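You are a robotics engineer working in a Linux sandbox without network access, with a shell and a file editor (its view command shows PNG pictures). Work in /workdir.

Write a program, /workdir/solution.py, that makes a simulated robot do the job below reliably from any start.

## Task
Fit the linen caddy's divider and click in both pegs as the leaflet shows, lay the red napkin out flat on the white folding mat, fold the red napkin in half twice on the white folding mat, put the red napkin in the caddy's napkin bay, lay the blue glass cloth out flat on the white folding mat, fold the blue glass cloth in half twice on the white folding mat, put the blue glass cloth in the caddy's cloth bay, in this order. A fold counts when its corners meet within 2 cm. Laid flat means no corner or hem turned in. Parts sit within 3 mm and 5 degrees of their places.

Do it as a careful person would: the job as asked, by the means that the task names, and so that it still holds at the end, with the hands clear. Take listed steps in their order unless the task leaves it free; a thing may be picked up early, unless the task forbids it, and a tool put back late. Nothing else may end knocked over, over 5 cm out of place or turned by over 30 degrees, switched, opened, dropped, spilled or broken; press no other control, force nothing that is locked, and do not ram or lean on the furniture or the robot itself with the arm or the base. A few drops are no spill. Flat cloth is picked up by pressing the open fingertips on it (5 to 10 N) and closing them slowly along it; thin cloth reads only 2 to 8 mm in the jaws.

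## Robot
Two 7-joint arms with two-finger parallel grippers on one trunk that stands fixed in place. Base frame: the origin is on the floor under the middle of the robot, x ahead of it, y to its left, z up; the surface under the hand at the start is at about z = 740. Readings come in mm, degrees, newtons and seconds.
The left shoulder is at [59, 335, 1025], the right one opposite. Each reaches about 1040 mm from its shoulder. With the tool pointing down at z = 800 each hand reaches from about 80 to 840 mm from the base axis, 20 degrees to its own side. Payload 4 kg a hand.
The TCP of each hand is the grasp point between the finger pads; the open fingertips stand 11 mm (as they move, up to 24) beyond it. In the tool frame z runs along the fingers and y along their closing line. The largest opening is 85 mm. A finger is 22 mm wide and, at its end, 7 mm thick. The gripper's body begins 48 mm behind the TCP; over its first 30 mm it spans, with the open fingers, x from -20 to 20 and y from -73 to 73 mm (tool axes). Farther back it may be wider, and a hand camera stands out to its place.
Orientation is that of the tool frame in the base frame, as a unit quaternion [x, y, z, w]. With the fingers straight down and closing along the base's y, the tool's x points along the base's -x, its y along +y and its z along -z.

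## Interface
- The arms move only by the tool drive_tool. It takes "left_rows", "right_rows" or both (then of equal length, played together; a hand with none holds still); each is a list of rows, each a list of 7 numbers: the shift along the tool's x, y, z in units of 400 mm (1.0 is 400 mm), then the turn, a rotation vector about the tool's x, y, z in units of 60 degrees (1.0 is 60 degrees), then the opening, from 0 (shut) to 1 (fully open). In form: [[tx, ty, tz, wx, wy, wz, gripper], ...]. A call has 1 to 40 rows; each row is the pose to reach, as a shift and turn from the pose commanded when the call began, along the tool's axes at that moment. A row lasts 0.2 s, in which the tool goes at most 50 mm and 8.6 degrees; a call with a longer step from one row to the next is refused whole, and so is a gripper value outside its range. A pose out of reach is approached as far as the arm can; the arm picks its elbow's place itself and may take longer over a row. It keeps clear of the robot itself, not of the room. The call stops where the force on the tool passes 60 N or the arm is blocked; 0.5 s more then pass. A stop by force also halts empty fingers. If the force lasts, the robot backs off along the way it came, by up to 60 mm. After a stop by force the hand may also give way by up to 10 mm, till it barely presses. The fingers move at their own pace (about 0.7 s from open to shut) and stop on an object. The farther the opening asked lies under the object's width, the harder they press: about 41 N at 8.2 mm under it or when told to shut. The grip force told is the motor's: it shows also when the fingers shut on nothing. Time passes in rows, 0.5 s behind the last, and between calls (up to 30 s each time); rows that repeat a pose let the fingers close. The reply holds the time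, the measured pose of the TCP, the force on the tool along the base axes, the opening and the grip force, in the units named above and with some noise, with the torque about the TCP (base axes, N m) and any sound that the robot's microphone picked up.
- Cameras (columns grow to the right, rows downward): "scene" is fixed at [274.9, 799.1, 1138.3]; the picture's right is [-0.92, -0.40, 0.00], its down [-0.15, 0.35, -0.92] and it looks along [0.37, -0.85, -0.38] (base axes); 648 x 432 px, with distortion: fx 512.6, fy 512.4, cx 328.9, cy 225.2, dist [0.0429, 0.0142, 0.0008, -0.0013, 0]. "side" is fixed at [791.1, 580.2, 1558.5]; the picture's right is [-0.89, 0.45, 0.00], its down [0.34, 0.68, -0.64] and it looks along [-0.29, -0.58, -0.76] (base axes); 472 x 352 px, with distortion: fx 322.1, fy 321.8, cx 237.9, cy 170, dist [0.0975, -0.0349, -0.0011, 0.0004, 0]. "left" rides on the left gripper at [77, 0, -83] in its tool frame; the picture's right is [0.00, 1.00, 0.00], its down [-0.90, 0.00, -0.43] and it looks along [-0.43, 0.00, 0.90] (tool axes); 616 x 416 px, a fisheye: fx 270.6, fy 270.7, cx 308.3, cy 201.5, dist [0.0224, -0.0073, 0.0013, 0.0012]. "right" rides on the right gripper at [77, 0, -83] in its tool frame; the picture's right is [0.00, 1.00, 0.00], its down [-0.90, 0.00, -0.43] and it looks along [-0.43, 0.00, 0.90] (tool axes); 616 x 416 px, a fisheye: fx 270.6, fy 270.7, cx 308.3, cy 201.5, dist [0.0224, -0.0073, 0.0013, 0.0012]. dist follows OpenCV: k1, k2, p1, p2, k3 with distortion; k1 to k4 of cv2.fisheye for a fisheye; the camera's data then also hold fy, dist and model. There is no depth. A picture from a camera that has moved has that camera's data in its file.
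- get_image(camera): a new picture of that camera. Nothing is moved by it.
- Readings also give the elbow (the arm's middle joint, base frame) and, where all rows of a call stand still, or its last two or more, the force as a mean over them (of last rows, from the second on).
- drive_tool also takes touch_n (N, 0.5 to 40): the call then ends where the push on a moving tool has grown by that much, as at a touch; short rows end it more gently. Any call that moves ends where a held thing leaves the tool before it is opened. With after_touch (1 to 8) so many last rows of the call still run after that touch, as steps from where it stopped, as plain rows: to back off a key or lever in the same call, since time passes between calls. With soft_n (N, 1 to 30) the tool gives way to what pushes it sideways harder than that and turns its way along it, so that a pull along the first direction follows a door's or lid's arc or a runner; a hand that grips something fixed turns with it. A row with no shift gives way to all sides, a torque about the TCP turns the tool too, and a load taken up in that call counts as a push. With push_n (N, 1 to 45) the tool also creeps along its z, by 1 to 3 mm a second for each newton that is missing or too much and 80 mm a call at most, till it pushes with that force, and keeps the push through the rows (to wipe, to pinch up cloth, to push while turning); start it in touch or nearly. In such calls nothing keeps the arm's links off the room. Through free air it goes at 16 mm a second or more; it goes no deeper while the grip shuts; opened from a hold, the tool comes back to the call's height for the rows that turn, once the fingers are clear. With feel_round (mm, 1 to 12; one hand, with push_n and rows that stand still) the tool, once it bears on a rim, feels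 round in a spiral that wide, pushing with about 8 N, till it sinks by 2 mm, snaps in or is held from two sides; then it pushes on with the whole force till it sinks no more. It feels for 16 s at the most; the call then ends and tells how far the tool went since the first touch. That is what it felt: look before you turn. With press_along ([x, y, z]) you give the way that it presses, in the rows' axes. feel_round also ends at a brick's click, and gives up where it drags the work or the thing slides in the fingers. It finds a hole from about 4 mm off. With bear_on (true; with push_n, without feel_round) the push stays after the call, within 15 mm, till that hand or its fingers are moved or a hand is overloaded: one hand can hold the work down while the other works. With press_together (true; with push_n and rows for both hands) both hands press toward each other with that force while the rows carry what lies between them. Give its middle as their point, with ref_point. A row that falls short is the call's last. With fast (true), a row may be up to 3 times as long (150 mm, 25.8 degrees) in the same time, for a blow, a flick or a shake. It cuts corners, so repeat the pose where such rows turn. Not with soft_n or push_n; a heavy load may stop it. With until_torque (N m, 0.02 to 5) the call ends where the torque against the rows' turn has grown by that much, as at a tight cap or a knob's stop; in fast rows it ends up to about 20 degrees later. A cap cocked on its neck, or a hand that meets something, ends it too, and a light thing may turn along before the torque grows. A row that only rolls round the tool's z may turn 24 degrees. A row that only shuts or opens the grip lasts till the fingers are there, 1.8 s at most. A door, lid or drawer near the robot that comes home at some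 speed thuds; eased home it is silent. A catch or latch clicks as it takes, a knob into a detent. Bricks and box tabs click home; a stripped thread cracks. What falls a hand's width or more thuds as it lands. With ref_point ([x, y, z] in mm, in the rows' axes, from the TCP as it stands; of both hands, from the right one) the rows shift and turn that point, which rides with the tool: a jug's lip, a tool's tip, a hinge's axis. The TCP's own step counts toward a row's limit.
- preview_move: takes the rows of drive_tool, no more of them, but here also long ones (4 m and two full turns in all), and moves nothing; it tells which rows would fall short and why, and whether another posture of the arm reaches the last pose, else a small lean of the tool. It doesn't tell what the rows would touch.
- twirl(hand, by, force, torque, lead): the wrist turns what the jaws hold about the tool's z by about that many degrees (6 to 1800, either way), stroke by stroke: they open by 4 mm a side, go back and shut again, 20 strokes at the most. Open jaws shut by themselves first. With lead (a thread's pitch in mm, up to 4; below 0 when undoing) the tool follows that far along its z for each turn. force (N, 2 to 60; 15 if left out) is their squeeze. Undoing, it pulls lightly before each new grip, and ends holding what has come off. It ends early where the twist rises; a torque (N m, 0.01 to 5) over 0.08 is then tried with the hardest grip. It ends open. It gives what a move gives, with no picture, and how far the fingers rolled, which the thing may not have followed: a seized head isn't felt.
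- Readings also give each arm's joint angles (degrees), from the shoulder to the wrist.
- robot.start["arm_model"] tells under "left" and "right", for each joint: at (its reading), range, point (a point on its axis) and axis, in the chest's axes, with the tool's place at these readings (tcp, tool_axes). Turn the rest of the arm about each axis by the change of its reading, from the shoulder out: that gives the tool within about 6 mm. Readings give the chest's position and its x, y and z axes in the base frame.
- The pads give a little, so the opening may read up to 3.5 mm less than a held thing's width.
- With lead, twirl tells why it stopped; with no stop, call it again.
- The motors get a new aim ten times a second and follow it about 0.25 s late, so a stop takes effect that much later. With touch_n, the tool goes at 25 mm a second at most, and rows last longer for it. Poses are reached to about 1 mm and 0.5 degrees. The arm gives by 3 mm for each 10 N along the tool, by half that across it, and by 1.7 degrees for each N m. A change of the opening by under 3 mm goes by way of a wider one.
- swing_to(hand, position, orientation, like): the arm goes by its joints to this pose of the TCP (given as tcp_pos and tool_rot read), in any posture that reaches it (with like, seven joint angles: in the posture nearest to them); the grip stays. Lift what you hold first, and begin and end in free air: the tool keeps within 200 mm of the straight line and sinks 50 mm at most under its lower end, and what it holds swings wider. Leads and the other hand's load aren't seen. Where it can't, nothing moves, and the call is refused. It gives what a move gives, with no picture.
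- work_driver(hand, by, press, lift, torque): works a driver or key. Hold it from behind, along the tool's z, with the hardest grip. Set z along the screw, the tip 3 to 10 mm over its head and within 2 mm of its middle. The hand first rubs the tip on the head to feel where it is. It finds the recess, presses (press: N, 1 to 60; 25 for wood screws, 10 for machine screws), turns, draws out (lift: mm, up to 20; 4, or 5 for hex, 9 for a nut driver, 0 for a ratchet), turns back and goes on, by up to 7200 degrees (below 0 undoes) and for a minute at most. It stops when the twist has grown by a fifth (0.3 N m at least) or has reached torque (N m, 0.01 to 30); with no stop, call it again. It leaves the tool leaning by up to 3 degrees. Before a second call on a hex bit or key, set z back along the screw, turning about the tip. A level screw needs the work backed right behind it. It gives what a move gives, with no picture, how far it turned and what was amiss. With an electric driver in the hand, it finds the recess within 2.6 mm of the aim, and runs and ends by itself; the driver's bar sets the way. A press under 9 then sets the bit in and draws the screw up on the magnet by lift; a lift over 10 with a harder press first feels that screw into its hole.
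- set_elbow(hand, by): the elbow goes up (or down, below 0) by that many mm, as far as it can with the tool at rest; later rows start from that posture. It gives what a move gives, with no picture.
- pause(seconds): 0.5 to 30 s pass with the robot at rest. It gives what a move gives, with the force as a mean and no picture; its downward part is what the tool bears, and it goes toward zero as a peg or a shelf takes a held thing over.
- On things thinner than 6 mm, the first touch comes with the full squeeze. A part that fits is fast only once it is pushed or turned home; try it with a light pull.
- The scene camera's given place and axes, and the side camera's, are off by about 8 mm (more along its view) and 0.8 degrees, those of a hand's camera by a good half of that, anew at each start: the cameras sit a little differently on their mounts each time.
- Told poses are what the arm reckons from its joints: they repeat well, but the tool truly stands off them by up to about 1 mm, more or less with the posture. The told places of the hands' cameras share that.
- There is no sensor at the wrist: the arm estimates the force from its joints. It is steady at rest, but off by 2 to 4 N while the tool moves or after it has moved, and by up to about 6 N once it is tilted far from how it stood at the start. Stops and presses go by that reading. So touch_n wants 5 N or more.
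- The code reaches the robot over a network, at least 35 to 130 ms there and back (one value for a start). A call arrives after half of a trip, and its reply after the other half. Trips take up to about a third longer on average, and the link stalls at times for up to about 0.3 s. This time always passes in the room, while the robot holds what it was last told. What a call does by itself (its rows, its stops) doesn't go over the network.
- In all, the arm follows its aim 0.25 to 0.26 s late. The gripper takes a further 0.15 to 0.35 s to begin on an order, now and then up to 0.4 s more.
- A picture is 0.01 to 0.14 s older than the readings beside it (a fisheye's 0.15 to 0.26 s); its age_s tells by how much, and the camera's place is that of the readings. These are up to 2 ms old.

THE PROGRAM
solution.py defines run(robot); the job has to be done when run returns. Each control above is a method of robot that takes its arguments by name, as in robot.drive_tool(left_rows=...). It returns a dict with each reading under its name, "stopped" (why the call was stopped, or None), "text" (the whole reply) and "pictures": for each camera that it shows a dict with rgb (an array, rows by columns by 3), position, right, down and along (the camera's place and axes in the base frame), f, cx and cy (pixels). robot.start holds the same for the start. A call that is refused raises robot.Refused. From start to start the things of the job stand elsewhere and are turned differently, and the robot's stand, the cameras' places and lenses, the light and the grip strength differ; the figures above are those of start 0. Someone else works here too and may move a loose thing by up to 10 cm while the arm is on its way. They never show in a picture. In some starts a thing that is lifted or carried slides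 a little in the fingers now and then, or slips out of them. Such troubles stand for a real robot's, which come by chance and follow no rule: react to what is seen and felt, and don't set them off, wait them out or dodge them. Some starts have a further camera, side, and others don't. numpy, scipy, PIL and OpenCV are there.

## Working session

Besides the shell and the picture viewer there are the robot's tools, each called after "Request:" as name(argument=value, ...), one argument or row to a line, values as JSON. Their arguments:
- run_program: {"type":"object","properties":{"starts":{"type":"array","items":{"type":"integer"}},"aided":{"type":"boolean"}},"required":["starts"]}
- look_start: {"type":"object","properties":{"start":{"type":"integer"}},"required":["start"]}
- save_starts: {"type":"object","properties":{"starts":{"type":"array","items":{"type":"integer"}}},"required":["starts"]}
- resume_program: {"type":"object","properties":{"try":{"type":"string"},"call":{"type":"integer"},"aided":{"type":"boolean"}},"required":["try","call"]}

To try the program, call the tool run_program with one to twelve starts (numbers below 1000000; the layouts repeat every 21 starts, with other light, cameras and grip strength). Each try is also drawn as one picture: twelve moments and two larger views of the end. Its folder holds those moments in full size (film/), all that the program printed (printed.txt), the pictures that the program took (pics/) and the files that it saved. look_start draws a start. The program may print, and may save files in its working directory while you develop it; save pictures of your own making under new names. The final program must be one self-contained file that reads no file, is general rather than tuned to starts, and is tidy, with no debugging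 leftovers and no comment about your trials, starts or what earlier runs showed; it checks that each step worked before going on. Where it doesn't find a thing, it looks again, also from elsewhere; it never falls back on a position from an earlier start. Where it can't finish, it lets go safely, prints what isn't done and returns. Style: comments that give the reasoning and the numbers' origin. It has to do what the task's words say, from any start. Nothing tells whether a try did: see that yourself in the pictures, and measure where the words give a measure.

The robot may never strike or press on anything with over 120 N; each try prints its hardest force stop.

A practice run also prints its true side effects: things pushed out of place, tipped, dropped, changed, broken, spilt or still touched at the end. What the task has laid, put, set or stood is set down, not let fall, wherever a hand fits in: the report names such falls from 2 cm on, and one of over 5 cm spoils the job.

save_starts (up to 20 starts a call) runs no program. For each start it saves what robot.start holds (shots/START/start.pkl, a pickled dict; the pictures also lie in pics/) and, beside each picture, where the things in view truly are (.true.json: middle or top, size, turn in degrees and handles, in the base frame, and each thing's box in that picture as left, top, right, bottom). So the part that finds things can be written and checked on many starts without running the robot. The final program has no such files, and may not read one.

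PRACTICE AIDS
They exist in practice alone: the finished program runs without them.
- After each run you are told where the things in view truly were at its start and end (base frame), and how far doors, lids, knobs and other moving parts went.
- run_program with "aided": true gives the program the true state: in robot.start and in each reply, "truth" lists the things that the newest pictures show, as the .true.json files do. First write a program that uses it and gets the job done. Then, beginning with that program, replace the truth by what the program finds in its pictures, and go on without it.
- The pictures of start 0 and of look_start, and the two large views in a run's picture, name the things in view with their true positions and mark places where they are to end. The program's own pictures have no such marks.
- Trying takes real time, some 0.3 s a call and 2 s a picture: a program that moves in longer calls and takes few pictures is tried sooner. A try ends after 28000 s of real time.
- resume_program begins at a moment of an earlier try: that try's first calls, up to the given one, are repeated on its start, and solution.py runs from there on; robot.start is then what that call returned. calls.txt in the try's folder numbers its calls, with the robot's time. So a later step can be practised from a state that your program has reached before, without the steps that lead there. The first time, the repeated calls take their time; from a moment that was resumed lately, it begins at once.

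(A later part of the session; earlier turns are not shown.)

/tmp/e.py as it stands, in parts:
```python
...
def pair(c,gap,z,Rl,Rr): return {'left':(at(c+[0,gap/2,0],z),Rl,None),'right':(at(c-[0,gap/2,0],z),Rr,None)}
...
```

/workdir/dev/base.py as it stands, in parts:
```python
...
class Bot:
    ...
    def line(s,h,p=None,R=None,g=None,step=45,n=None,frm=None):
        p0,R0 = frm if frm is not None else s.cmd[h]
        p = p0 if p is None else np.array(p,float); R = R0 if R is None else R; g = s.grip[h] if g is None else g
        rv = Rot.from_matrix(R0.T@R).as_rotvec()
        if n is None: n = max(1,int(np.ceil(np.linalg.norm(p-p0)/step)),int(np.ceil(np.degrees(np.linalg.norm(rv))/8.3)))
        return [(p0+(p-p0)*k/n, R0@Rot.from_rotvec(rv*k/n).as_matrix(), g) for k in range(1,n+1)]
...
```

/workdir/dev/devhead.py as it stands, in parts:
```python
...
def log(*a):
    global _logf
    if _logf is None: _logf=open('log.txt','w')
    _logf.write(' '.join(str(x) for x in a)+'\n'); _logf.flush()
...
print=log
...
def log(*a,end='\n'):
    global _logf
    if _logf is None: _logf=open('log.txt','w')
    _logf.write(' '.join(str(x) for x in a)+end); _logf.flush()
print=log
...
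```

```bash
cd /workdir; for s in 29 83 3; do echo "=== $s"; grep -v '^   q\|mount' runs/034_start$s/log.txt | grep 'MOVE\|hanging\|lays\|down ' | sed 's/^ [0-9:. -]*TRUTH/ /' | cut -c1-200; done; ls runs/034_start29 runs/034_start29/pics | head -80
```

```text
=== 29
 MOVE drag [0.77] [(1, 13)]
 MOVE pair 0.77 [0.95, 0.6] [(3, 76), (1, 22)]
  hanging span 269 t=86 [[19, -136, 282], [-1, -148, 319], [21, 89, 190], [-15, 128, 265]] open 0.15 top 347 d [44, 271, 92, 267, 244, 282]
  lays [(0, 13.0), (-180, 69.0)] flip to 1.0
  down  l:c3[34, -39, -8] r:c0[35, 3, -11] t=93 [[76, -160, 1], [91, -177, 28], [0, 86, 1], [54, 121, 16]] open 0.36 top 32 d [35, 280, 66, 283, 258, 301]
 MOVE pair 0.69 [0.95, 0.8] [(2, 2), (0, 6)]
  hanging span 280 t=125 [[0, -140, 325], [0, -149, 328], [0, 141, 322], [42, 101, 227]] open 0.2 top 342 d [9, 291, 111, 264, 282, 273]
  lays [(0, 13.0), (-180, 70.0)] flip to 1.0
  down  l:c2[-2, -1, 0] r:c0[-1, 1, 2] t=132 [[107, -154, 12], [106, -161, 17], [106, 122, 9], [-56, 14, 11]] open 0.44 top 40 d [8, 284, 195, 235, 277, 239]
 MOVE pair 0.85 [0.91, 0.8] [(2, 6), (0, 3)]
  hanging span 276 t=163 [[0, -141, 341], [0, -152, 340], [-1, 149, 334], [-18, 42, 132]] open 0.17 top 349 d [11, 302, 229, 279, 291, 285]
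  lays [(0, 53.0), (-180, 22.0)] flip to -1.0
  down  l:c2[-3, -1, 17] r:c0[-9, 0, 17] t=170 [[-112, -153, 28], [-104, -163, 29], [-110, 126, 28], [65, 29, 3]] open 0.52 top 30 d [12, 290, 202, 256, 280, 258]
 MOVE pair 0.73 [0.87, 0.95] [(3, 14), (0, 0)]
  hanging span 263 t=202 [[-1, -146, 328], [5, -144, 105], [13, 153, 76], [0, 145, 316]] open 0.1 top 343 d [223, 299, 240, 292, 392, 358]
  lays [(0, 54.0), (-180, 52.0)] flip to -1.0
  down  l:c3[12, 0, 1] r:c0[-12, 0, 7] t=209 [[-96, -145, 10], [104, -145, 16], [137, 146, 10], [-98, 132, 13]] open 0.89 top 28 d [201, 293, 236, 278, 374, 344]
 MOVE pair 0.91 [0.87, 0.95] [(3, 10), (2, 2)]
  hanging span 240 t=250 [[24, 61, 142], [-33, -29, 83], [0, -130, 340], [-19, 131, 337]] open 0.14 top 346 d [122, 278, 262, 211, 276, 301]
  lays [(0, 49.0), (-180, 18.0)] flip to -1.0
  down  l:c3[4, 1, 24] r:c2[-1, -1, 17] t=258 [[16, 68, 7], [60, -9, 1], [-125, -134, 26], [-122, 129, 34]] open 0.46 top 41 d [89, 225, 264, 154, 248, 232]
 MOVE pair 0.69 [0.8, 0.95] [(0, 9), (2, 28)]
  hanging span 331 t=296 [[-1, 182, 353], [0, -1, 199], [2, -182, 310], [-56, 19, 283]] open 0.17 top 353 d [239, 212, 212, 185, 367, 103]
  lays [(0, 52.0), (-180, 25.0)] flip to -1.0
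  down  l:c0[-4, 0, 33] r:c2[20, -3, -2] t=304 [[-85, 122, 42], [27, -42, 1], [-71, -217, 9], [-81, -41, 1]] open 0.33 top 42 d [204, 201, 176, 169, 341, 109]
=== 83
 MOVE drag [0.76] [(1, 9)]
 MOVE pair 0.81 [0.95, 0.67] [(3, 59), (1, 27)]
  hanging span 271 t=87 [[0, -130, 276], [-13, -167, 290], [-3, 106, 188], [-32, 115, 269]] open 0.18 top 345 d [41, 292, 86, 248, 252, 284]
  lays [(0, 14.0), (-180, 66.0)] flip to 1.0
  down  l:c3[36, -45, -8] r:c0[20, 28, -23] t=94 [[65, -134, 4], [87, -186, 18], [-18, 98, 4], [49, 112, 13]] open 0.4 top 35 d [58, 304, 70, 247, 247, 301]
 MOVE pair 0.72 [0.95, 0.11] [(3, 112), (0, 44)]
  hanging span 308 t=132 [[5, -182, 297], [-4, -109, 143], [-11, 165, 194], [-26, 80, 266]] open 0.11 top 347 d [170, 279, 112, 266, 363, 227]
  lays [(0, 53.0), (-180, 16.0)] flip to -1.0
  down  l:c3[40, -65, -29] r:c0[34, -4, -11] t=139 [[-59, -198, -1], [74, -149, 1], [29, 140, 10], [-55, 50, 1]] open 0.65 top 29 d [142, 293, 124, 249, 350, 238]
 MOVE pair 0.86 [0.77, 0.95] [(2, 1), (1, 2)]
  hanging span 284 t=176 [[4, -185, 84], [0, -144, 322], [-2, 155, 338], [-13, 99, 85]] open 0.06 top 344 d [241, 300, 259, 285, 425, 340]
  lays [(0, 54.0), (-180, 43.0)] flip to -1.0
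  down  l:c2[-9, 0, 18] r:c1[1, 0, -1] t=183 [[133, -187, 5], [-106, -158, 6], [-109, 134, 30], [124, 99, 1]] open 0.89 top 30 d [241, 293, 238, 287, 404, 346]
 MOVE pair 0.92 [0.89, 0.95] [(3, 2), (0, 5)]
 MOVE pair 0.68 [0.95, 0.09] [(2, 2), (3, 26)]
  hanging span 225 t=258 [[-24, -96, 39], [-4, 113, 116], [-6, 119, 330], [-2, -136, 312]] open 0.14 top 340 d [224, 214, 256, 276, 362, 317]
  lays [(0, 66.0), (-180, 24.0)] flip to -1.0
  down  l:c2[-2, 0, 13] r:c3[24, 1, -1] t=266 [[137, -71, 4], [42, 136, 3], [-127, 114, 24], [-108, -131, 5]] open 0.7 top 31 d [228, 172, 247, 253, 324, 307]
 MOVE pair 0.90 [0.95, 0.95] [(0, 4), (3, 7)]
  hanging span 296 t=304 [[-2, 164, 329], [10, 122, 87], [-15, -131, 80], [0, -146, 331]] open 0.07 top 340 d [245, 255, 251, 311, 387, 363]
  lays [(0, 51.0), (-180, 57.0)] flip to -1.0
  down  l:c0[-3, 0, 12] r:c3[8, 0, 8] t=311 [[102, 131, 20], [-136, 102, 1], [-131, -197, 7], [114, -169, 17]] open 0.95 top 22 d [241, 300, 247, 301, 403, 370]
 MOVE pair 0.95 [0.95, 0.95] [(1, 2), (0, 3)]
  hanging span 252 t=354 [[0, -142, 331], [0, 131, 326], [-18, 9, 153], [-25, -29, 77]] open 0.13 top 341 d [274, 212, 85, 279, 234, 297]
  lays [(0, 52.0), (-180, 27.0)] flip to -1.0
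  down  l:c1[4, 1, -1] r:c0[8, 0, 8] t=364 [[-121, -140, 17], [-124, 124, 7], [23, 48, 12], [75, -17, 1]] open 0.56 top 28 d [265, 166, 84, 232, 238, 245]
=== 3
 MOVE drag [0.8] [(3, 55)]
 MOVE pair 0.69 [0.95, 0.8] [(2, 11), (3, 89)]
  hanging span 275 t=89 [[-55, -171, 188], [18, 47, 111], [-2, 143, 309], [-37, -90, 268]] open 0.16 top 349 d [243, 221, 240, 115, 341, 216]
  lays [(0, 8.0), (180, 80.0)] flip to 1.0
  down  l:c2[7, -7, -7] r:c3[22, 62, -31] t=96 [[-21, -126, 2], [-71, 33, 1], [107, 126, 6], [54, -113, 10]] open 0.55 top 27 d [167, 201, 245, 77, 284, 193]
 MOVE pair 0.67 [0.91, 0.8] [(1, 0), (3, 95)]
  hanging span 315 t=138 [[-62, -66, 247], [1, 161, 324], [-10, 13, 112], [2, -108, 269]] open 0.2 top 347 d [249, 258, 199, 80, 165, 275]
  lays [(0, 8.0), (180, 75.0)] flip to 1.0
  down  l:c1[2, 1, 1] r:c3[1, 34, -28] t=145 [[-1, -103, 4], [91, 122, 10], [-124, -23, 4], [58, -160, 0]] open 0.57 top 37 d [244, 260, 228, 82, 146, 285]
 MOVE pair 0.88 [0.87, 0.95] [(1, 10), (2, 4)]
  hanging span 293 t=198 [[-15, 116, 48], [0, 140, 342], [-6, -136, 320], [-3, -113, 53]] open 0.08 top 345 d [295, 277, 268, 230, 371, 384]
  lays [(0, 8.0), (180, 75.0)] flip to 1.0
  down  l:c1[-15, 0, 10] r:c2[-8, 10, -4] t=205 [[-141, 107, 1], [103, 115, 18], [87, -153, 12], [-166, -143, 1]] open 0.87 top 27 d [245, 269, 254, 252, 347, 374]
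 MOVE pair 0.80 [0.95, 0.95] [(0, 4), (3, 6)]
  hanging span 255 t=254 [[0, 118, 329], [0, 123, 70], [8, -140, 74], [0, -130, 321]] open 0.06 top 353 d [259, 264, 247, 249, 363, 357]
  lays [(0, 11.0), (180, 68.0)] flip to 1.0
  down  l:c0[-13, -1, -3] r:c3[4, 0, -2] t=262 [[128, 112, 5], [-125, 113, 9], [-125, -147, 1], [114, -133, 9]] open 0.9 top 31 d [254, 261, 240, 246, 363, 344]
 MOVE pair 0.81 [0.77, 0.95] [(1, 1), (2, 11)]
 MOVE pair 0.37 [0.72, 0.54] [(3, 36), (3, 91)]
  hanging span 112 t=338 [[-20, -25, 213], [0, -65, 50], [-25, 80, 133], [-1, 41, 329]] open 0.11 top 356 d [169, 169, 201, 135, 132, 298]
  lays [(0, 41.0), (180, 29.0)] flip to -1.0
  down  l:c3[-15, -1, -4] r:c0[53, -77, -31] t=345 [[-44, -14, 2], [100, -30, 7], [34, 61, 3], [-138, 40, 13]] open 0.34 top 46 d [145, 113, 174, 109, 109, 249]
 MOVE pair 0.53 [0.6, 0.83] [(3, 28), (1, 20)]
  hanging span 360 t=387 [[-87, -9, 173], [-1, -198, 320], [18, 1, 191], [0, 164, 319]] open 0.28 top 338 d [254, 238, 208, 243, 108, 363]
  lays [(0, 51.0), (180, 35.0)] flip to -1.0
  down  l:c3[15, -10, -3] r:c1[15, 0, 8] t=394 [[-29, -74, 15], [-79, -246, 14], [43, -50, 1], [-94, 107, 8]] open 0.38 top 29 d [179, 231, 209, 193, 78, 354]
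runs/034_start29:
bench.pkl
calls.txt
film
film.png
log.txt
look01.jpg
look01.pkl
look02.jpg
look02.pkl
look03.jpg
look03.pkl
look04.jpg
look04.pkl
look05.jpg
look05.pkl
look06.jpg
look06.pkl
look07.jpg
look07.pkl
look08.jpg
look08.pkl
look09.jpg
look09.pkl
look10.jpg
look10.pkl
look11.jpg
look11.pkl
look12.jpg
look12.pkl
look13.jpg
look13.pkl
pics
printed.txt
solution.py

runs/034_start29/pics:
000_left.json
000_left.png
000_right.json
000_right.png
000_scene.json
000_scene.png
000_side.json
000_side.png
008_left.json
008_left.png
009_right.json
009_right.png
012_left.json
012_left.png
013_right.json
013_right.png
015_left.json
015_left.png
016_right.json
016_right.png
019_right.json
019_right.png
033_right.json
033_right.png
035_right.json
035_right.png
047_scene.json
047_scene.png
059_right.json
059_right.png
070_scene.json
070_scene.png
081_right.json
081_right.png
091_scene.json
091_scene.png
102_right.json
102_right.png
113_scene.json
113_scene.png
123_right.json
123_right.png
135_scene.json
```

```bash
cd /workdir; ls runs/034_start83/pics | grep scene.png | tr '\n' ' '; ls runs/034_start29/pics | grep scene.png | tr '\n' ' '; cat dev/mont.py; tail -30 runs/034_start83/calls.txt | cut -c1-200
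```

```text
000_scene.png 047_scene.png 072_scene.png 100_scene.png 141_scene.png 166_scene.png 190_scene.png 000_scene.png 047_scene.png 070_scene.png 091_scene.png 113_scene.png 135_scene.png 164_scene.png import cv2,numpy as np,sys
def mont(ims,cols,out,scale=1.0,labels=None):
    ims=[cv2.imread(i) if isinstance(i,str) else i for i in ims]
    ims=[cv2.resize(i,None,fx=scale,fy=scale,interpolation=cv2.INTER_AREA if scale<1 else cv2.INTER_CUBIC) for i in ims]
    h=max(i.shape[0] for i in ims); w=max(i.shape[1] for i in ims)
    rows=(len(ims)+cols-1)//cols
    M=np.zeros((rows*h,cols*w,3),np.uint8)
    for k,i in enumerate(ims):
        if i.ndim==2: i=cv2.cvtColor(i,cv2.COLOR_GRAY2BGR)
        r,c=divmod(k,cols); M[r*h:r*h+i.shape[0],c*w:c*w+i.shape[1]]=i
        if labels: cv2.putText(M,str(labels[k]),(c*w+4,r*h+16),0,0.55,(0,255,255),1,cv2.LINE_AA)
    cv2.imwrite(out,M)
if __name__=='__main__':
    out=sys.argv[1];cols=int(sys.argv[2]);sc=float(sys.argv[3]);fs=sys.argv[4:]
    mont(fs,cols,out,sc,[f.split('/')[-1] for f in fs])
135 304.1 s get_image
136 304.7 s preview_move
137 306.9 s drive_tool
138 311.1 s drive_tool
139 313.8 s drive_tool
140 315.2 s drive_tool
141 317.0 s drive_tool
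142 319.7 s drive_tool
143 324.4 s drive_tool
144 324.5 s get_image
145 327.0 s drive_tool
146 327.1 s get_image
147 333.0 s drive_tool
148 333.1 s preview_move
149 334.5 s drive_tool
150 338.1 s drive_tool
151 345.7 s drive_tool
152 351.0 s drive_tool
153 351.8 s drive_tool
154 352.6 s drive_tool
155 353.4 s drive_tool
156 354.4 s drive_tool
157 354.5 s get_image
158 355.1 s preview_move
159 358.7 s drive_tool
160 364.4 s drive_tool
161 367.5 s drive_tool
162 368.9 s drive_tool
163 370.5 s drive_tool
164 372.9 s drive_tool
```

```bash
cd /workdir; python3 dev/mont.py view/a.png 3 0.9 runs/034_start83/pics/{100,166,190}_scene.png runs/034_start29/pics/{070,113,135}_scene.png; python3 - <<'E'
import cv2
a=cv2.imread('/workdir/view/a.png'); print(a.shape)
E
```

```text
(778, 1749, 3)
```

View /workdir/view/a.png

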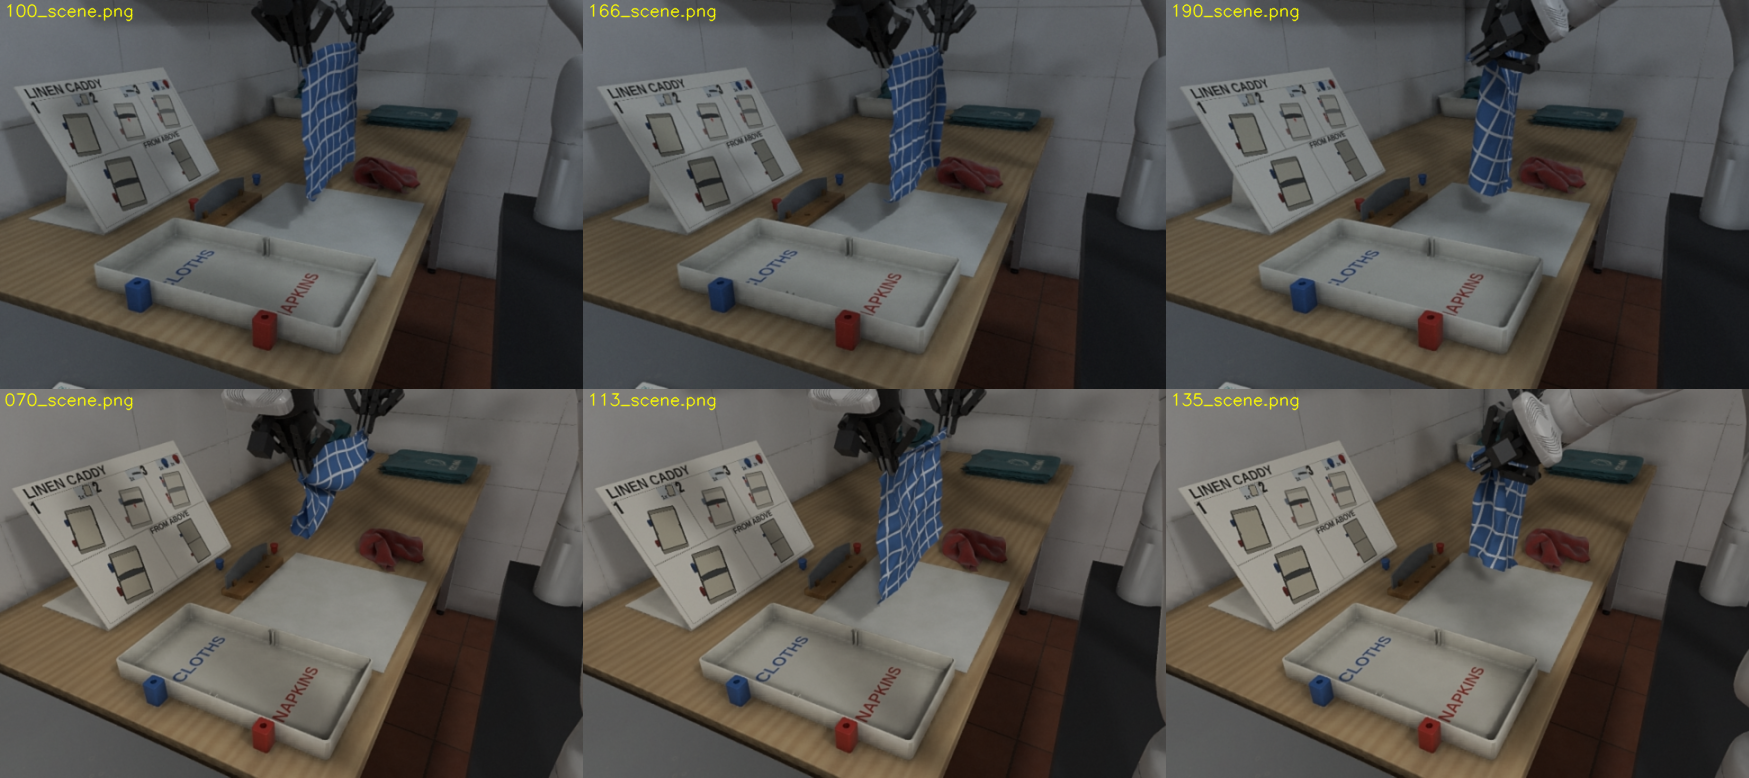

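```bash
cd /workdir; for s in 123 128 150 176 202 230 237 55 90; do echo "=== $s"; grep  'MOVE\|flat?\|TRUTH  t\|STROKE\|Laying' runs/034_start$s/log.txt | uniq -f 2 | sed 's/\[\[.*\]\] open/open/' | cut -c1-130 | head -30; done | head -190
```

```text
=== 123
  TRUTH  t=41 open 0.23 top 79 d [74, 82, 99, 59, 133, 85]
 MOVE drag [0.77] [(3, 73)]
  TRUTH  t=67 open 0.48 top 40 d [43, 255, 127, 249, 241, 280]
 MOVE pair 0.69 [0.95, 0.32] [(1, 3), (2, 3)]
  TRUTH  t=117 open 0.56 top 37 d [144, 198, 183, 112, 124, 254]
 MOVE pair 0.64 [0.95, 0.79] [(1, 21), (3, 4)]
  TRUTH  t=185 open 0.32 top 45 d [177, 178, 105, 237, 152, 280]
 MOVE pair 0.61 [0.95, 0.8] [(0, 2), (3, 11)]
  TRUTH  t=222 open 0.83 top 31 d [253, 237, 230, 269, 341, 357]
 MOVE pair 0.85 [0.76, 0.95] [(1, 3), (0, 3)]
  TRUTH  t=288 open 0.78 top 33 d [244, 280, 208, 191, 315, 330]
 MOVE pair 0.70 [0.95, 0.8] [(2, 1), (3, 22)]
  TRUTH  t=327 open 0.84 top 24 d [248, 247, 239, 276, 362, 352]
 MOVE pair 0.82 [0.95, 0.8] [(0, 2), (3, 3)]
Laying out the blue cloth: a pose is out of reach.
=== 128
  TRUTH  t=42 open 0.25 top 71 d [133, 44, 112, 45, 113, 145]
 MOVE drag [0.8] [(3, 56)]
  TRUTH  t=67 open 0.36 top 37 d [124, 157, 77, 38, 95, 156]
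 MOVE pair 0.58 [0.95, 0.6] [(1, 3), (2, 55)]
  TRUTH  t=110 open 0.73 top 31 d [282, 161, 269, 233, 312, 359]
 MOVE pair 0.95 [0.95, 0.95] [(0, 3), (1, 2)]
  TRUTH  t=171 open 0.66 top 28 d [277, 248, 228, 139, 334, 282]
 MOVE pair 0.72 [0.43, 0.95] [(0, 0), (1, 6)]
  TRUTH  t=210 open 0.72 top 22 d [288, 224, 249, 168, 333, 329]
 MOVE pair 0.56 [0.95, 0.8] [(2, 3), (1, 18)]
  TRUTH  t=279 open 0.53 top 25 d [287, 247, 207, 54, 261, 258]
 MOVE pair 0.75 [0.95, 0.91] [(2, 5), (0, 13)]
  TRUTH  t=338 open 0.32 top 30 d [221, 177, 189, 175, 303, 45]
 MOVE pair 0.43 [0.8, 0.84] [(2, 29), (3, 42)]
 187:0.0 192:2.6 198:-1.0 212:-1.2 223:-0.1Laying out the red cloth: stopped in row 1 (left hand): the held thing left the tool; t
  TRUTH  t=391 open 0.34 top 27 d [206, 195, 82, 76, 78, 266]
 MOVE pair 0.60 [0.8, 0.8] [(3, 2), (1, 33)]
=== 150
  TRUTH  t=41 open 0.23 top 79 d [74, 82, 99, 59, 133, 85]
 MOVE drag [0.76] [(1, 13)]
  TRUTH  t=67 open 0.38 top 44 d [18, 274, 60, 254, 283, 249]
 MOVE pair 0.87 [0.95, 0.8] [(3, 55), (0, 30)]
  TRUTH  t=107 open 0.76 top 23 d [183, 290, 97, 311, 353, 302]
 MOVE pair 0.69 [0.8, 0.95] [(3, 79), (0, 39)]
  TRUTH  t=150 open 0.64 top 38 d [145, 304, 101, 235, 269, 318]
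 MOVE pair 0.87 [0.95, 0.8] [(2, 4), (1, 4)]
  TRUTH  t=190 open 1.0 top 8 d [276, 309, 270, 305, 410, 411]
  flat? gaps [ 1.   1.5 79.9  1.5] waves [ 6.4  6.7 30.9 10.1] short [ -8.5   1.2 -18.9   3.9] local [[-147, 118], [-140, -183], [
 MOVE pair 0.95 [0.95, 0.95] [(3, 3), (0, 4)]
Laying out the blue cloth: stopped in row 3 (right hand): the held thing left the tool; the commanded pose is now the measured one
  TRUTH  t=213 open 0.98 top 17 d [272, 309, 248, 287, 401, 389]
  flat? gaps [14.5  4.  79.5  1.3] waves [14.2  9.  34.7  9.9] short [ -2.9   7.2 -13.    2.2] local [[-147, 118], [-142, -178], [
 MOVE pair 0.61 [0.95, 0.8] [(2, 1), (1, 85)]
  TRUTH  t=268 open 0.21 top 58 d [165, 197, 236, 207, 80, 46]
 MOVE pair 0.75 [0.8, 0.95] [(3, 18), (2, 6)]
Laying out the blue cloth: stopped in row 5 (left hand): the held thing left the tool; the commanded pose is now the measured one.
 MOVE pair 0.78 [0.8, 0.8] []
Laying out the blue cloth: stopped in row 4 (left hand): the held thing left the tool; the commanded pose is now the measured one.
=== 176
  TRUTH  t=40 open 0.25 top 71 d [133, 44, 112, 45, 113, 145]
 MOVE drag [0.8] [(3, 55)]
  TRUTH  t=67 open 0.38 top 43 d [123, 123, 56, 42, 66, 154]
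 MOVE pair 0.45 [0.8, 0.32] [(1, 4), (2, 72)]
  TRUTH  t=110 open 0.77 top 28 d [271, 145, 217, 212, 278, 316]
 MOVE pair 0.48 [0.63, 0.71] [(3, 43), (2, 73)]
  TRUTH  t=170 open 0.77 top 28 d [264, 171, 235, 229, 305, 329]
 MOVE pair 0.73 [0.95, 0.57] [(0, 4), (1, 1)]
  TRUTH  t=213 open 0.97 top 23 d [277, 275, 249, 257, 401, 344]
  flat? gaps [24.1  2.5 13.1  8.7] waves [19.4 22.1 16.6 10.7] short [3.7 1.2 5.6 4.9] local [[-131, 122], [-130, -167], [155, -15
 STROKE [-130.5  122. ] 24.145989645491596
 STROKE [ 154.3 -159.4] 13.07689940601045
 STROKE [155.8 125.7] 8.676176220562901
  TRUTH  t=240 open 0.95 top 13 d [274, 271, 247, 246, 394, 337]
  flat? gaps [ 1.3 12.9 10.8 25.2] waves [22.  16.5 10.7 19.6] short [-0.6  8.4  8.3  2. ] local [[-163, -132], [119, -126], [123,
 STROKE [ 118.4 -126.2] 12.855853494102787
 STROKE [123.5 155.4] 10.794786294598307
 STROKE [-164.5  159.2] 25.21797598187235
  TRUTH  t=272 open 0.98 top 13 d [274, 272, 292, 286, 406, 388]
  flat? gaps [ 2.2  2.  19.8  8.8] waves [ 4.4 12.7 18.2 11. ] short [-3.7 -0.6 -1.6  0.6] local [[-140, 141], [-143, -150], [148,
 MOVE pair 0.95 [0.95, 0.95] [(0, 1), (3, 3)]
  TRUTH  t=310 open 0.97 top 14 d [272, 275, 289, 290, 411, 384]
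  flat? gaps [ 1.7  5.5  1.6 13. ] waves [17.3 12.9  6.1  9.5] short [ 0.9 -3.1 -0.8  5.7] local [[-154, -146], [139, -156], [144,
 STROKE [-139.8  143.1] 12.98039335812258
=== 202
  TRUTH  t=39 open 0.23 top 79 d [74, 82, 98, 59, 132, 85]
 MOVE drag [0.8] [(1, 11)]
  TRUTH  t=71 open 0.38 top 43 d [4, 244, 61, 207, 246, 206]
 MOVE pair 0.67 [0.95, 0.8] [(2, 41), (0, 37)]
  TRUTH  t=113 open 0.45 top 27 d [89, 285, 142, 229, 316, 168]
 MOVE pair 0.58 [0.75, 0.8] [(3, 19), (0, 37)]
  TRUTH  t=149 open 0.38 top 33 d [94, 202, 179, 226, 296, 168]
 MOVE pair 0.54 [0.95, 0.46] [(2, 37), (0, 54)]
  TRUTH  t=194 open 0.53 top 33 d [242, 292, 205, 253, 415, 92]
 MOVE pair 0.92 [0.95, 0.9] [(2, 4), (1, 4)]
  TRUTH  t=230 open 0.91 top 21 d [212, 297, 257, 288, 384, 364]
 MOVE pair 0.90 [0.95, 0.86] [(2, 6), (3, 3)]
  TRUTH  t=297 open 0.9 top 29 d [250, 296, 243, 281, 401, 357]
  flat? gaps [ 0.4 17.9  3.9  3.3] waves [ 9.5  9.4 11.9 12.4] short [ 3.6  6.7 -2.7  8.1] local [[-102, -197], [195, -193], [191,
 MOVE pair 0.95 [0.95, 0.95] [(1, 1), (0, 4)]
  TRUTH  t=338 open 0.99 top 12 d [259, 294, 254, 275, 413, 350]
 MOVE pair 0.64 [0.29, 0.8] [(3, 32), (0, 63)]
Laying out the blue cloth: the fingers missed the cloth.
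=== 230
  TRUTH  t=39 open 0.25 top 71 d [133, 44, 112, 45, 113, 145]
 MOVE drag [0.8] [(3, 54)]
  TRUTH  t=66 open 0.34 top 36 d [139, 130, 68, 33, 51, 173]
 MOVE pair 0.55 [0.95, 0.49] [(1, 0), (2, 64)]
  TRUTH  t=106 open 0.77 top 30 d [266, 137, 268, 228, 265, 365]
 MOVE pair 0.48 [0.8, 0.95] [(0, 7), (3, 4)]
  TRUTH  t=146 open 0.94 top 29 d [271, 273, 258, 282, 399, 367]
  flat? gaps [ 3.1  6.3  1.  16.4] waves [23.1 16.2  7.3 10.2] short [27.1 17.1 -0.4  8.4] local [[-129, -132], [143, -155], [153,
 MOVE pair 0.58 [0.18, 0.8] [(1, 2), (0, 4)]
 243:0.0Laying out the red cloth: the cloth slid from the fingers.
  TRUTH  t=195 open 0.55 top 25 d [257, 247, 108, 106, 11, 329]
 MOVE pair 0.44 [0.31, 0.51] [(3, 93), (1, 29)]
  TRUTH  t=236 open 0.79 top 18 d [258, 251, 121, 269, 261, 354]
 MOVE pair 0.54 [0.23, 0.95] [(3, 30), (0, 3)]
  TRUTH  t=278 open 0.92 top 19 d [277, 276, 232, 276, 401, 347]
  flat? gaps [14.2  3.4 19.1  2.5] waves [11.8 14.6  9.5 24.5] short [42.  -8.3  2.5 -0.2] local [[-152, 143], [-158, -155], [130,
 MOVE pair 0.46 [0.79, 0.16] [(2, 1), (1, 31)]
  TRUTH  t=319 open 0.89 top 17 d [254, 263, 248, 273, 406, 324]
  flat? gaps [21.5  1.8 14.5  5.2] waves [13.4 16.5 14.7 16.1] short [14.3 21.1  0.3 26.7] local [[-172, -141], [92, -188], [122, 
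 MOVE pair 0.52 [0.95, 0.24] [(2, 8), (3, 22)]
=== 237
  TRUTH  t=42 open 0.23 top 79 d [74, 82, 99, 59, 133, 85]
 MOVE drag [0.8] [(3, 73)]
  TRUTH  t=68 open 0.39 top 35 d [74, 204, 68, 268, 211, 270]
 MOVE pair 0.63 [0.95, 0.77] [(1, 0), (3, 3)]
  TRUTH  t=119 open 0.54 top 28 d [194, 250, 242, 235, 63, 375]
 MOVE pair 0.95 [0.95, 0.95] [(1, 3), (2, 4)]
  TRUTH  t=185 open 0.53 top 30 d [166, 249, 83, 149, 115, 308]
 MOVE pair 0.64 [0.8, 0.95] [(1, 30), (2, 90)]
  TRUTH  t=233 open 0.56 top 26 d [128, 277, 64, 211, 199, 308]
 MOVE pair 0.62 [0.76, 0.36] [(0, 44), (3, 7)]
  TRUTH  t=270 open 0.92 top 20 d [255, 289, 258, 275, 393, 368]
  flat? gaps [1.  0.8 7.3 1.3] waves [ 4.2 14.5 21.4  5.7] short [17.5 10.2 -0.9 20. ] local [[-82, 157], [-87, -135], [176, -118]
 MOVE pair 0.59 [0.8, 0.33] [(0, 9), (1, 9)]
  TRUTH  t=344 open 0.67 top 29 d [245, 180, 192, 277, 332, 291]
 MOVE pair 0.77 [0.95, 0.95] [(3, 2), (1, 12)]
  TRUTH  t=390 open 0.45 top 29 d [238, 201, 152, 162, 53, 331]
 MOVE pair 0.69 [0.95, 0.8] [(0, 63), (1, 5)]
=== 55
  TRUTH  t=40 open 0.25 top 71 d [134, 44, 113, 46, 113, 146]
 MOVE drag [0.8] [(3, 55)]
  TRUTH  t=67 open 0.37 top 41 d [149, 126, 74, 37, 38, 182]
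 MOVE pair 0.56 [0.95, 0.49] [(1, 1), (2, 75)]
  TRUTH  t=110 open 0.73 top 23 d [282, 128, 280, 235, 275, 374]
 MOVE pair 0.87 [0.95, 0.8] [(1, 2), (0, 3)]
  TRUTH  t=165 open 0.99 top 17 d [291, 287, 291, 289, 426, 392]
  flat? gaps [2.5 2.  4.2 0.9] waves [14.6  9.6  9.  10.8] short [-0.4  0.6  0.3 -4.3] local [[-150, -144], [139, -152], [138, 137
 MOVE fold 1 [] [(2, 133), (1, 120)]
  TRUTH  t=204 open 0.51 top 15 d [27, 284, 11, 294, 303, 275]
 MOVE fold 2 [] [(2, 14), (2, 116)]
  TRUTH  t=233 open 0.33 top 24 d [25, 102, 178, 161, 97, 142]
 MOVE stow [] [(3, 53)]
  TRUTH  t=264 open 0.27 top 32 d [22, 61, 37, 32, 57, 25]
=== 90
  TRUTH  t=42 open 0.25 top 71 d [133, 44, 112, 45, 113, 145]
 MOVE drag [0.8] [(3, 53)]
  TRUTH  t=68 open 0.38 top 37 d [141, 144, 97, 58, 85, 196]
 MOVE pair 0.60 [0.95, 0.8] [(1, 2), (3, 86)]
  TRUTH  t=118 open 0.74 top 25 d [281, 258, 113, 250, 221, 368]
 MOVE pair 0.90 [0.84, 0.95] [(1, 4), (0, 3)]
  TRUTH  t=181 open 0.97 top 24 d [287, 286, 275, 288, 420, 382]
  flat? gaps [ 0.4  1.5 14.1  4. ] waves [14.9  6.8  8.9 14.4] short [13.8  1.4  1.1 -2.9] local [[-149, -136], [140, -145], [144,
 STROKE [144.  144.1] 14.115487941131514
  TRUTH  t=194 open 0.98 top 25 d [288, 287, 275, 286, 420, 383]
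  flat? gaps [ 1.   1.9 16.5  2.5] waves [14.9  4.9  9.1 14.4] short [13.1  2.5 -0.7 -6. ] local [[-148, -135], [139, -144], [147,
 STROKE [147.5 145.9] 16.479706610314803
  TRUTH  t=208 open 0.98 top 27 d [286, 286, 276, 283, 418, 380]
  flat? gaps [ 2.5  1.  18.1  3.7] waves [15.   7.7 10.2 15.2] short [13.1  0.9  1.6 -5.1] local [[-145, -132], [144, -140], [152,
 MOVE pair 0.72 [0.38, 0.95] [(3, 10), (0, 4)]
  TRUTH  t=250 open 0.99 top 9 d [277, 282, 298, 297, 418, 397]
  flat? gaps [15.3  3.3  3.5  1.4] waves [16.7  8.2  4.  12.3] short [ 0.4  3.  -5.6  0.1] local [[-147, -147], [140, -153], [144,
 STROKE [-146.7 -146.8] 15.282063854837684
  TRUTH  t=266 open 0.96 top 23 d [275, 261, 298, 295, 408, 389]
  flat? gaps [4.1 3.3 3.  1.7] waves [ 2.6  5.4  5.  17.8] short [19.2 11.3 -2.4  0.4] local [[-193, -179], [85, -196], [98, 96], 
 MOVE pair 0.92 [0.95, 0.95] [(2, 4), (1, 11)]
```

```bash
cd /workdir; python3 dev/mont.py view/a.png 4 0.9 runs/034_start3/look{01,09,10}.jpg runs/034_start29/look{01,07}.jpg runs/034_start83/look{08,09,13}.jpg
```

```text
(no output)
```

View /workdir/view/a.png

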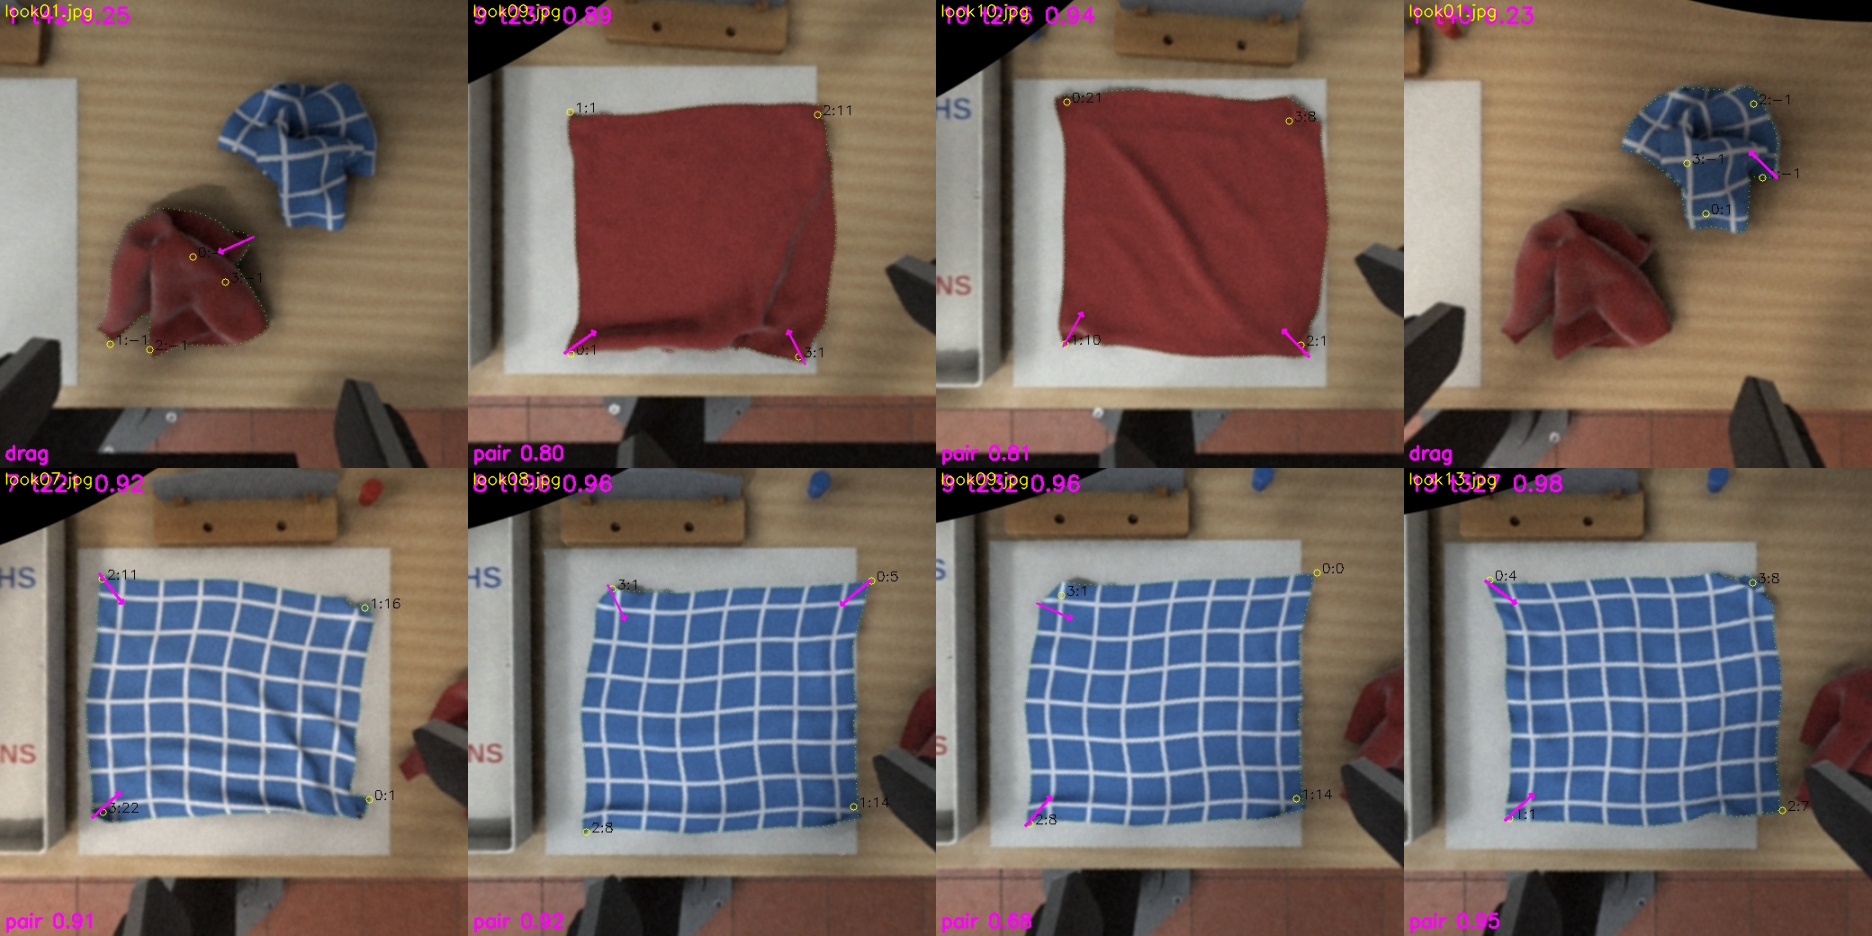

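```bash
cd /workdir; cat > dev/t6.py <<'E'
import re,glob,sys,numpy as np,ast
for f in sorted(sum((glob.glob('/workdir/runs/%s_*/log.txt'%r) for r in sys.argv[1:]),[])):
    L=open(f).read().split('\n'); last=None
    for i,l in enumerate(L):
        m=re.search(r'TRUTH  t=(\d+) (\[\[.*\]\]) open ([\d.]+)',l)
        if m: last=(np.array(ast.literal_eval(m.group(2))),float(m.group(3)))
        m=re.search(r'MOVE pair.* (\[\(.*\)\])',l)
        if m:
            (a,da),(b,db)=ast.literal_eval(m.group(1))
            if max(da,db)>14 or (a-b)%2==0: continue
            c=last[0]; line=c[a]-c[b]; sw=np.degrees(np.arctan2(line[1],line[0]))-90
            rest='\n'.join(L[i+1:i+14]); rest=rest.split('MOVE')[0]
            p=re.search(r"pinched (\{.*\})",rest); h=re.search(r'hanging span (\d+) t=\d+ .* d (\[.*\])',rest); o=re.search(r'TRUTH  t=\d+ (\[\[.*\]\]) open ([\d.]+) top (\d+) d (.*)',rest)
            q=re.findall(r"q  (\{.*\})",rest)
            print(f.split('/')[-2][4:],(a,b),'mid',((c[a]+c[b])//2)[:2],'swing %4.0f'%((sw+180)%360-180),'was',last[1],p and re.findall(r'\(([\d.]+), (-?\d+)',p.group(1)),'hang',h and h.groups(),'->',o and o.groups()[1:])
E
python3 dev/t6.py 033 034
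```

```text
start13 (3, 2) mid [ -47 -156] swing  -15 was 0.32 [('2.1', '0'), ('2.3', '0')] hang ('224', '[254, 253, 240, 251, 11, 358]') -> None
start2 (1, 2) mid [-102 -138] swing   11 was 0.46 [('2.1', '0'), ('1.8', '0')] hang ('265', '[265, 273, 276, 285, 401, 375]') -> ('0.96', '13', '[279, 278, 289, 286, 418, 382]')
start2 (0, 1) mid [146   1] swing    0 was 0.7 [('2.8', '0'), ('2.1', '0')] hang ('265', '[287, 278, 246, 219, 381, 342]') -> ('0.74', '32', '[278, 282, 247, 188, 372, 322]')
start2 (0, 1) mid [150   1] swing    1 was 0.74 [('2.4', '0'), ('2.1', '0')] hang ('251', '[245, 270, 281, 224, 364, 353]') -> ('0.78', '27', '[250, 280, 273, 215, 371, 345]')
start23 (1, 0) mid [ 21 124] swing  -73 was 0.63 [('5.1', '4'), ('3.2', '-12')] hang ('222', '[210, 276, 160, 290, 305, 359]') -> ('0.81', '21', '[225, 240, 191, 304, 294, 379]')
start23 (3, 0) mid [   1 -105] swing   86 was 0.81 [('1.9', '0'), ('2.6', '4')] hang ('284', '[252, 279, 247, 293, 384, 374]') -> ('0.97', '18', '[260, 299, 256, 291, 408, 374]')
start24 (3, 0) mid [-18  53] swing  -31 was 0.51 [('2.4', '12'), ('2.0', '0')] hang ('268', '[233, 277, 233, 269, 380, 336]') -> ('0.97', '18', '[247, 281, 246, 279, 402, 342]')
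start123 (1, 2) mid [10 -5] swing   32 was 0.48 [('2.5', '-4'), ('3.6', '0')] hang ('232', '[169, 228, 244, 167, 228, 313]') -> ('0.56', '37', '[144, 198, 183, 112, 124, 254]')
start123 (0, 3) mid [-56 -25] swing  -29 was 0.32 [('2.5', '0'), ('6.7', '-4')] hang ('219', '[260, 274, 216, 246, 350, 353]') -> ('0.83', '31', '[253, 237, 230, 269, 341, 357]')
start123 (1, 0) mid [-37 113] swing  -98 was 0.83 [('3.1', '5'), ('2.0', '-5')] hang ('227', '[230, 264, 209, 217, 352, 290]') -> ('0.78', '33', '[244, 280, 208, 191, 315, 330]')
start123 (0, 3) mid [  38 -171] swing   90 was 0.84 [('1.7', '0'), ('3.1', '4')] hang ('261', '[193, 275, 237, 277, 363, 331]') -> None
start128 (0, 1) mid [ 6 69] swing   93 was 0.73 [('2.0', '0'), ('2.0', '0')] hang ('246', '[250, 261, 241, 190, 349, 311]') -> ('0.66', '28', '[277, 248, 228, 139, 334, 282]')
start128 (0, 1) mid [-147  -32] swing    9 was 0.66 [('4.1', '8'), ('2.3', '-4')] hang ('250', '[280, 239, 270, 169, 347, 334]') -> ('0.72', '22', '[288, 224, 249, 168, 333, 329]')
start150 (2, 1) mid [-11 -76] swing    7 was 0.64 [('2.0', '0'), ('2.7', '0')] hang ('277', '[275, 305, 250, 297, 396, 402]') -> ('1.0', '8', '[276, 309, 270, 305, 410, 411]')
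start150 (3, 0) mid [-145  -33] swing    1 was 1.0 [('2.3', '-12'), ('2.0', '-15')] hang None -> ('0.98', '17', '[272, 309, 248, 287, 401, 389]')
start176 (0, 1) mid [-66 -56] swing    3 was 0.77 [('1.9', '0'), ('2.2', '-4')] hang ('256', '[264, 263, 256, 241, 386, 336]') -> ('0.97', '23', '[277, 275, 249, 257, 401, 344]')
start176 (0, 3) mid [ -1 138] swing  -91 was 0.98 [('1.5', '8'), ('1.9', '-4')] hang ('269', '[268, 267, 276, 280, 398, 373]') -> ('0.97', '14', '[272, 275, 289, 290, 411, 384]')
start202 (2, 1) mid [14 35] swing  -36 was 0.53 [('1.9', '0'), ('3.0', '-12')] hang ('270', '[236, 277, 245, 293, 395, 344]') -> ('0.91', '21', '[212, 297, 257, 288, 384, 364]')
start202 (2, 3) mid [ -2 104] swing  -78 was 0.91 [('1.9', '0'), ('2.7', '0')] hang ('233', '[238, 299, 240, 261, 386, 348]') -> ('0.9', '29', '[250, 296, 243, 281, 401, 357]')
start202 (1, 0) mid [-106  -68] swing   -2 was 0.9 [('2.3', '0'), ('3.0', '-12')] hang ('236', '[256, 284, 252, 279, 413, 343]') -> ('0.99', '12', '[259, 294, 254, 275, 413, 350]')
start230 (0, 3) mid [-127  -49] swing   -9 was 0.77 [('2.2', '0'), ('2.2', '-16')] hang ('243', '[267, 266, 263, 274, 406, 348]') -> ('0.94', '29', '[271, 273, 258, 282, 399, 367]')
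start230 (1, 0) mid [ 18 131] swing   94 was 0.94 [('2.5', '0'), ('1.1', '-4')] hang None -> ('0.55', '25', '[257, 247, 108, 106, 11, 329]')
start237 (1, 2) mid [-31  22] swing   36 was 0.54 [('2.8', '0'), ('2.1', '0')] hang ('260', '[193, 269, 213, 135, 193, 326]') -> ('0.53', '30', '[166, 249, 83, 149, 115, 308]')
start237 (0, 1) mid [ 47 153] swing  -89 was 0.92 [('8.5', '-4'), ('2.3', '-4')] hang ('245', '[237, 216, 214, 260, 320, 334]') -> ('0.67', '29', '[245, 180, 192, 277, 332, 291]')
start29 (3, 0) mid [-30 -66] swing  -45 was 0.57 [('2.3', '0'), ('5.9', '-8')] hang ('263', '[223, 299, 240, 292, 392, 358]') -> ('0.92', '22', '[213, 293, 259, 297, 385, 369]')
start29 (3, 2) mid [  7 145] swing   90 was 0.92 [('2.3', '0'), ('2.0', '0')] hang ('240', '[122, 278, 262, 211, 276, 301]') -> ('0.46', '31', '[125, 180, 254, 183, 249, 256]')
start3 (1, 2) mid [-6 45] swing  -60 was 0.62 [('2.3', '0'), ('2.3', '0')] hang ('293', '[295, 277, 268, 230, 371, 384]') -> ('0.89', '24', '[269, 275, 270, 253, 382, 372]')
start3 (0, 3) mid [-150  -28] swing   -1 was 0.89 [('2.9', '-8'), ('2.0', '-20')] hang ('255', '[259, 264, 247, 249, 363, 357]') -> ('0.94', '21', '[269, 262, 249, 248, 375, 351]')
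start3 (1, 2) mid [-124  -15] swing   -0 was 0.94 [('2.3', '8'), ('8.4', '-16')] hang None -> ('0.56', '52', '[178, 247, 152, 134, 125, 312]')
start55 (1, 0) mid [ 6 60] swing  -90 was 0.73 [('1.7', '4'), ('1.7', '-4')] hang ('269', '[289, 281, 287, 285, 427, 379]') -> ('0.99', '17', '[291, 287, 291, 289, 426, 392]')
start83 (2, 1) mid [50 -4] swing    9 was 0.71 [('2.1', '0'), ('2.9', '0')] hang ('284', '[241, 300, 259, 285, 425, 340]') -> ('0.96', '17', '[251, 298, 271, 288, 422, 361]')
start83 (3, 0) mid [128 -45] swing    2 was 0.96 [('2.9', '0'), ('0.0', '0')] hang None -> ('0.96', '16', '[252, 297, 256, 285, 423, 345]')
start83 (0, 3) mid [   0 -112] swing  -74 was 0.78 [('2.3', '16'), ('8.3', '-8')] hang ('296', '[245, 255, 251, 311, 387, 363]') -> ('0.98', '11', '[265, 303, 255, 292, 413, 376]')
start83 (1, 0) mid [ -4 113] swing   95 was 0.98 [('2.3', '0'), ('2.1', '-4')] hang ('252', '[274, 212, 85, 279, 234, 297]') -> None
start90 (1, 0) mid [-4 55] swing  -69 was 0.74 [('2.1', '0'), ('8.1', '0')] hang ('279', '[287, 278, 258, 281, 416, 362]') -> ('0.97', '24', '[287, 286, 275, 288, 420, 382]')
start90 (3, 0) mid [   6 -136] swing   85 was 0.98 [('1.6', '0'), ('1.6', '4')] hang ('271', '[260, 277, 298, 292, 401, 395]') -> ('0.99', '9', '[277, 282, 298, 297, 418, 397]')
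start90 (2, 1) mid [-192  -35] swing    2 was 0.96 [('2.1', '8'), ('2.3', '-16')] hang ('259', '[256, 245, 265, 290, 390, 354]') -> None
```

```bash
cd /workdir; cat dev/rows.py; python3 dev/rows.py 0.5 034_start128 034_start237 034_start123 033_start2
```

```text
"""rows.py scale RUN... : one row of (whole) look sketches per run -> view/a.png"""
import sys,glob,cv2,numpy as np,re
sc=float(sys.argv[1]); rows=[]
for r in sys.argv[2:]:
    log=open('/workdir/runs/%s/log.txt'%r).read()
    ok=[int(m.group(1)) for m in re.finditer(r'LOOK (\d+) \w+ area.*whole True',log)]
    ims=[cv2.resize(cv2.imread('/workdir/runs/%s/look%02d.jpg'%(r,k))[20:500,20:500],None,fx=sc,fy=sc,interpolation=cv2.INTER_AREA) for k in ok]
    for im,k in zip(ims,ok): cv2.putText(im,'%s:%d'%(r.split('start')[1],k),(2,im.shape[0]-4),0,0.5,(0,0,0),2)
    rows.append(ims)
n=min(max(map(len,rows)),int(1900/(480*sc))); out=[]
for ims in rows:
    for a in range(0,len(ims),n):
        part=ims[a:a+n]; out.append(np.hstack(part+[np.zeros_like(ims[0])]*(n-len(part))))
cv2.imwrite('/workdir/view/a.png',np.vstack(out))
```

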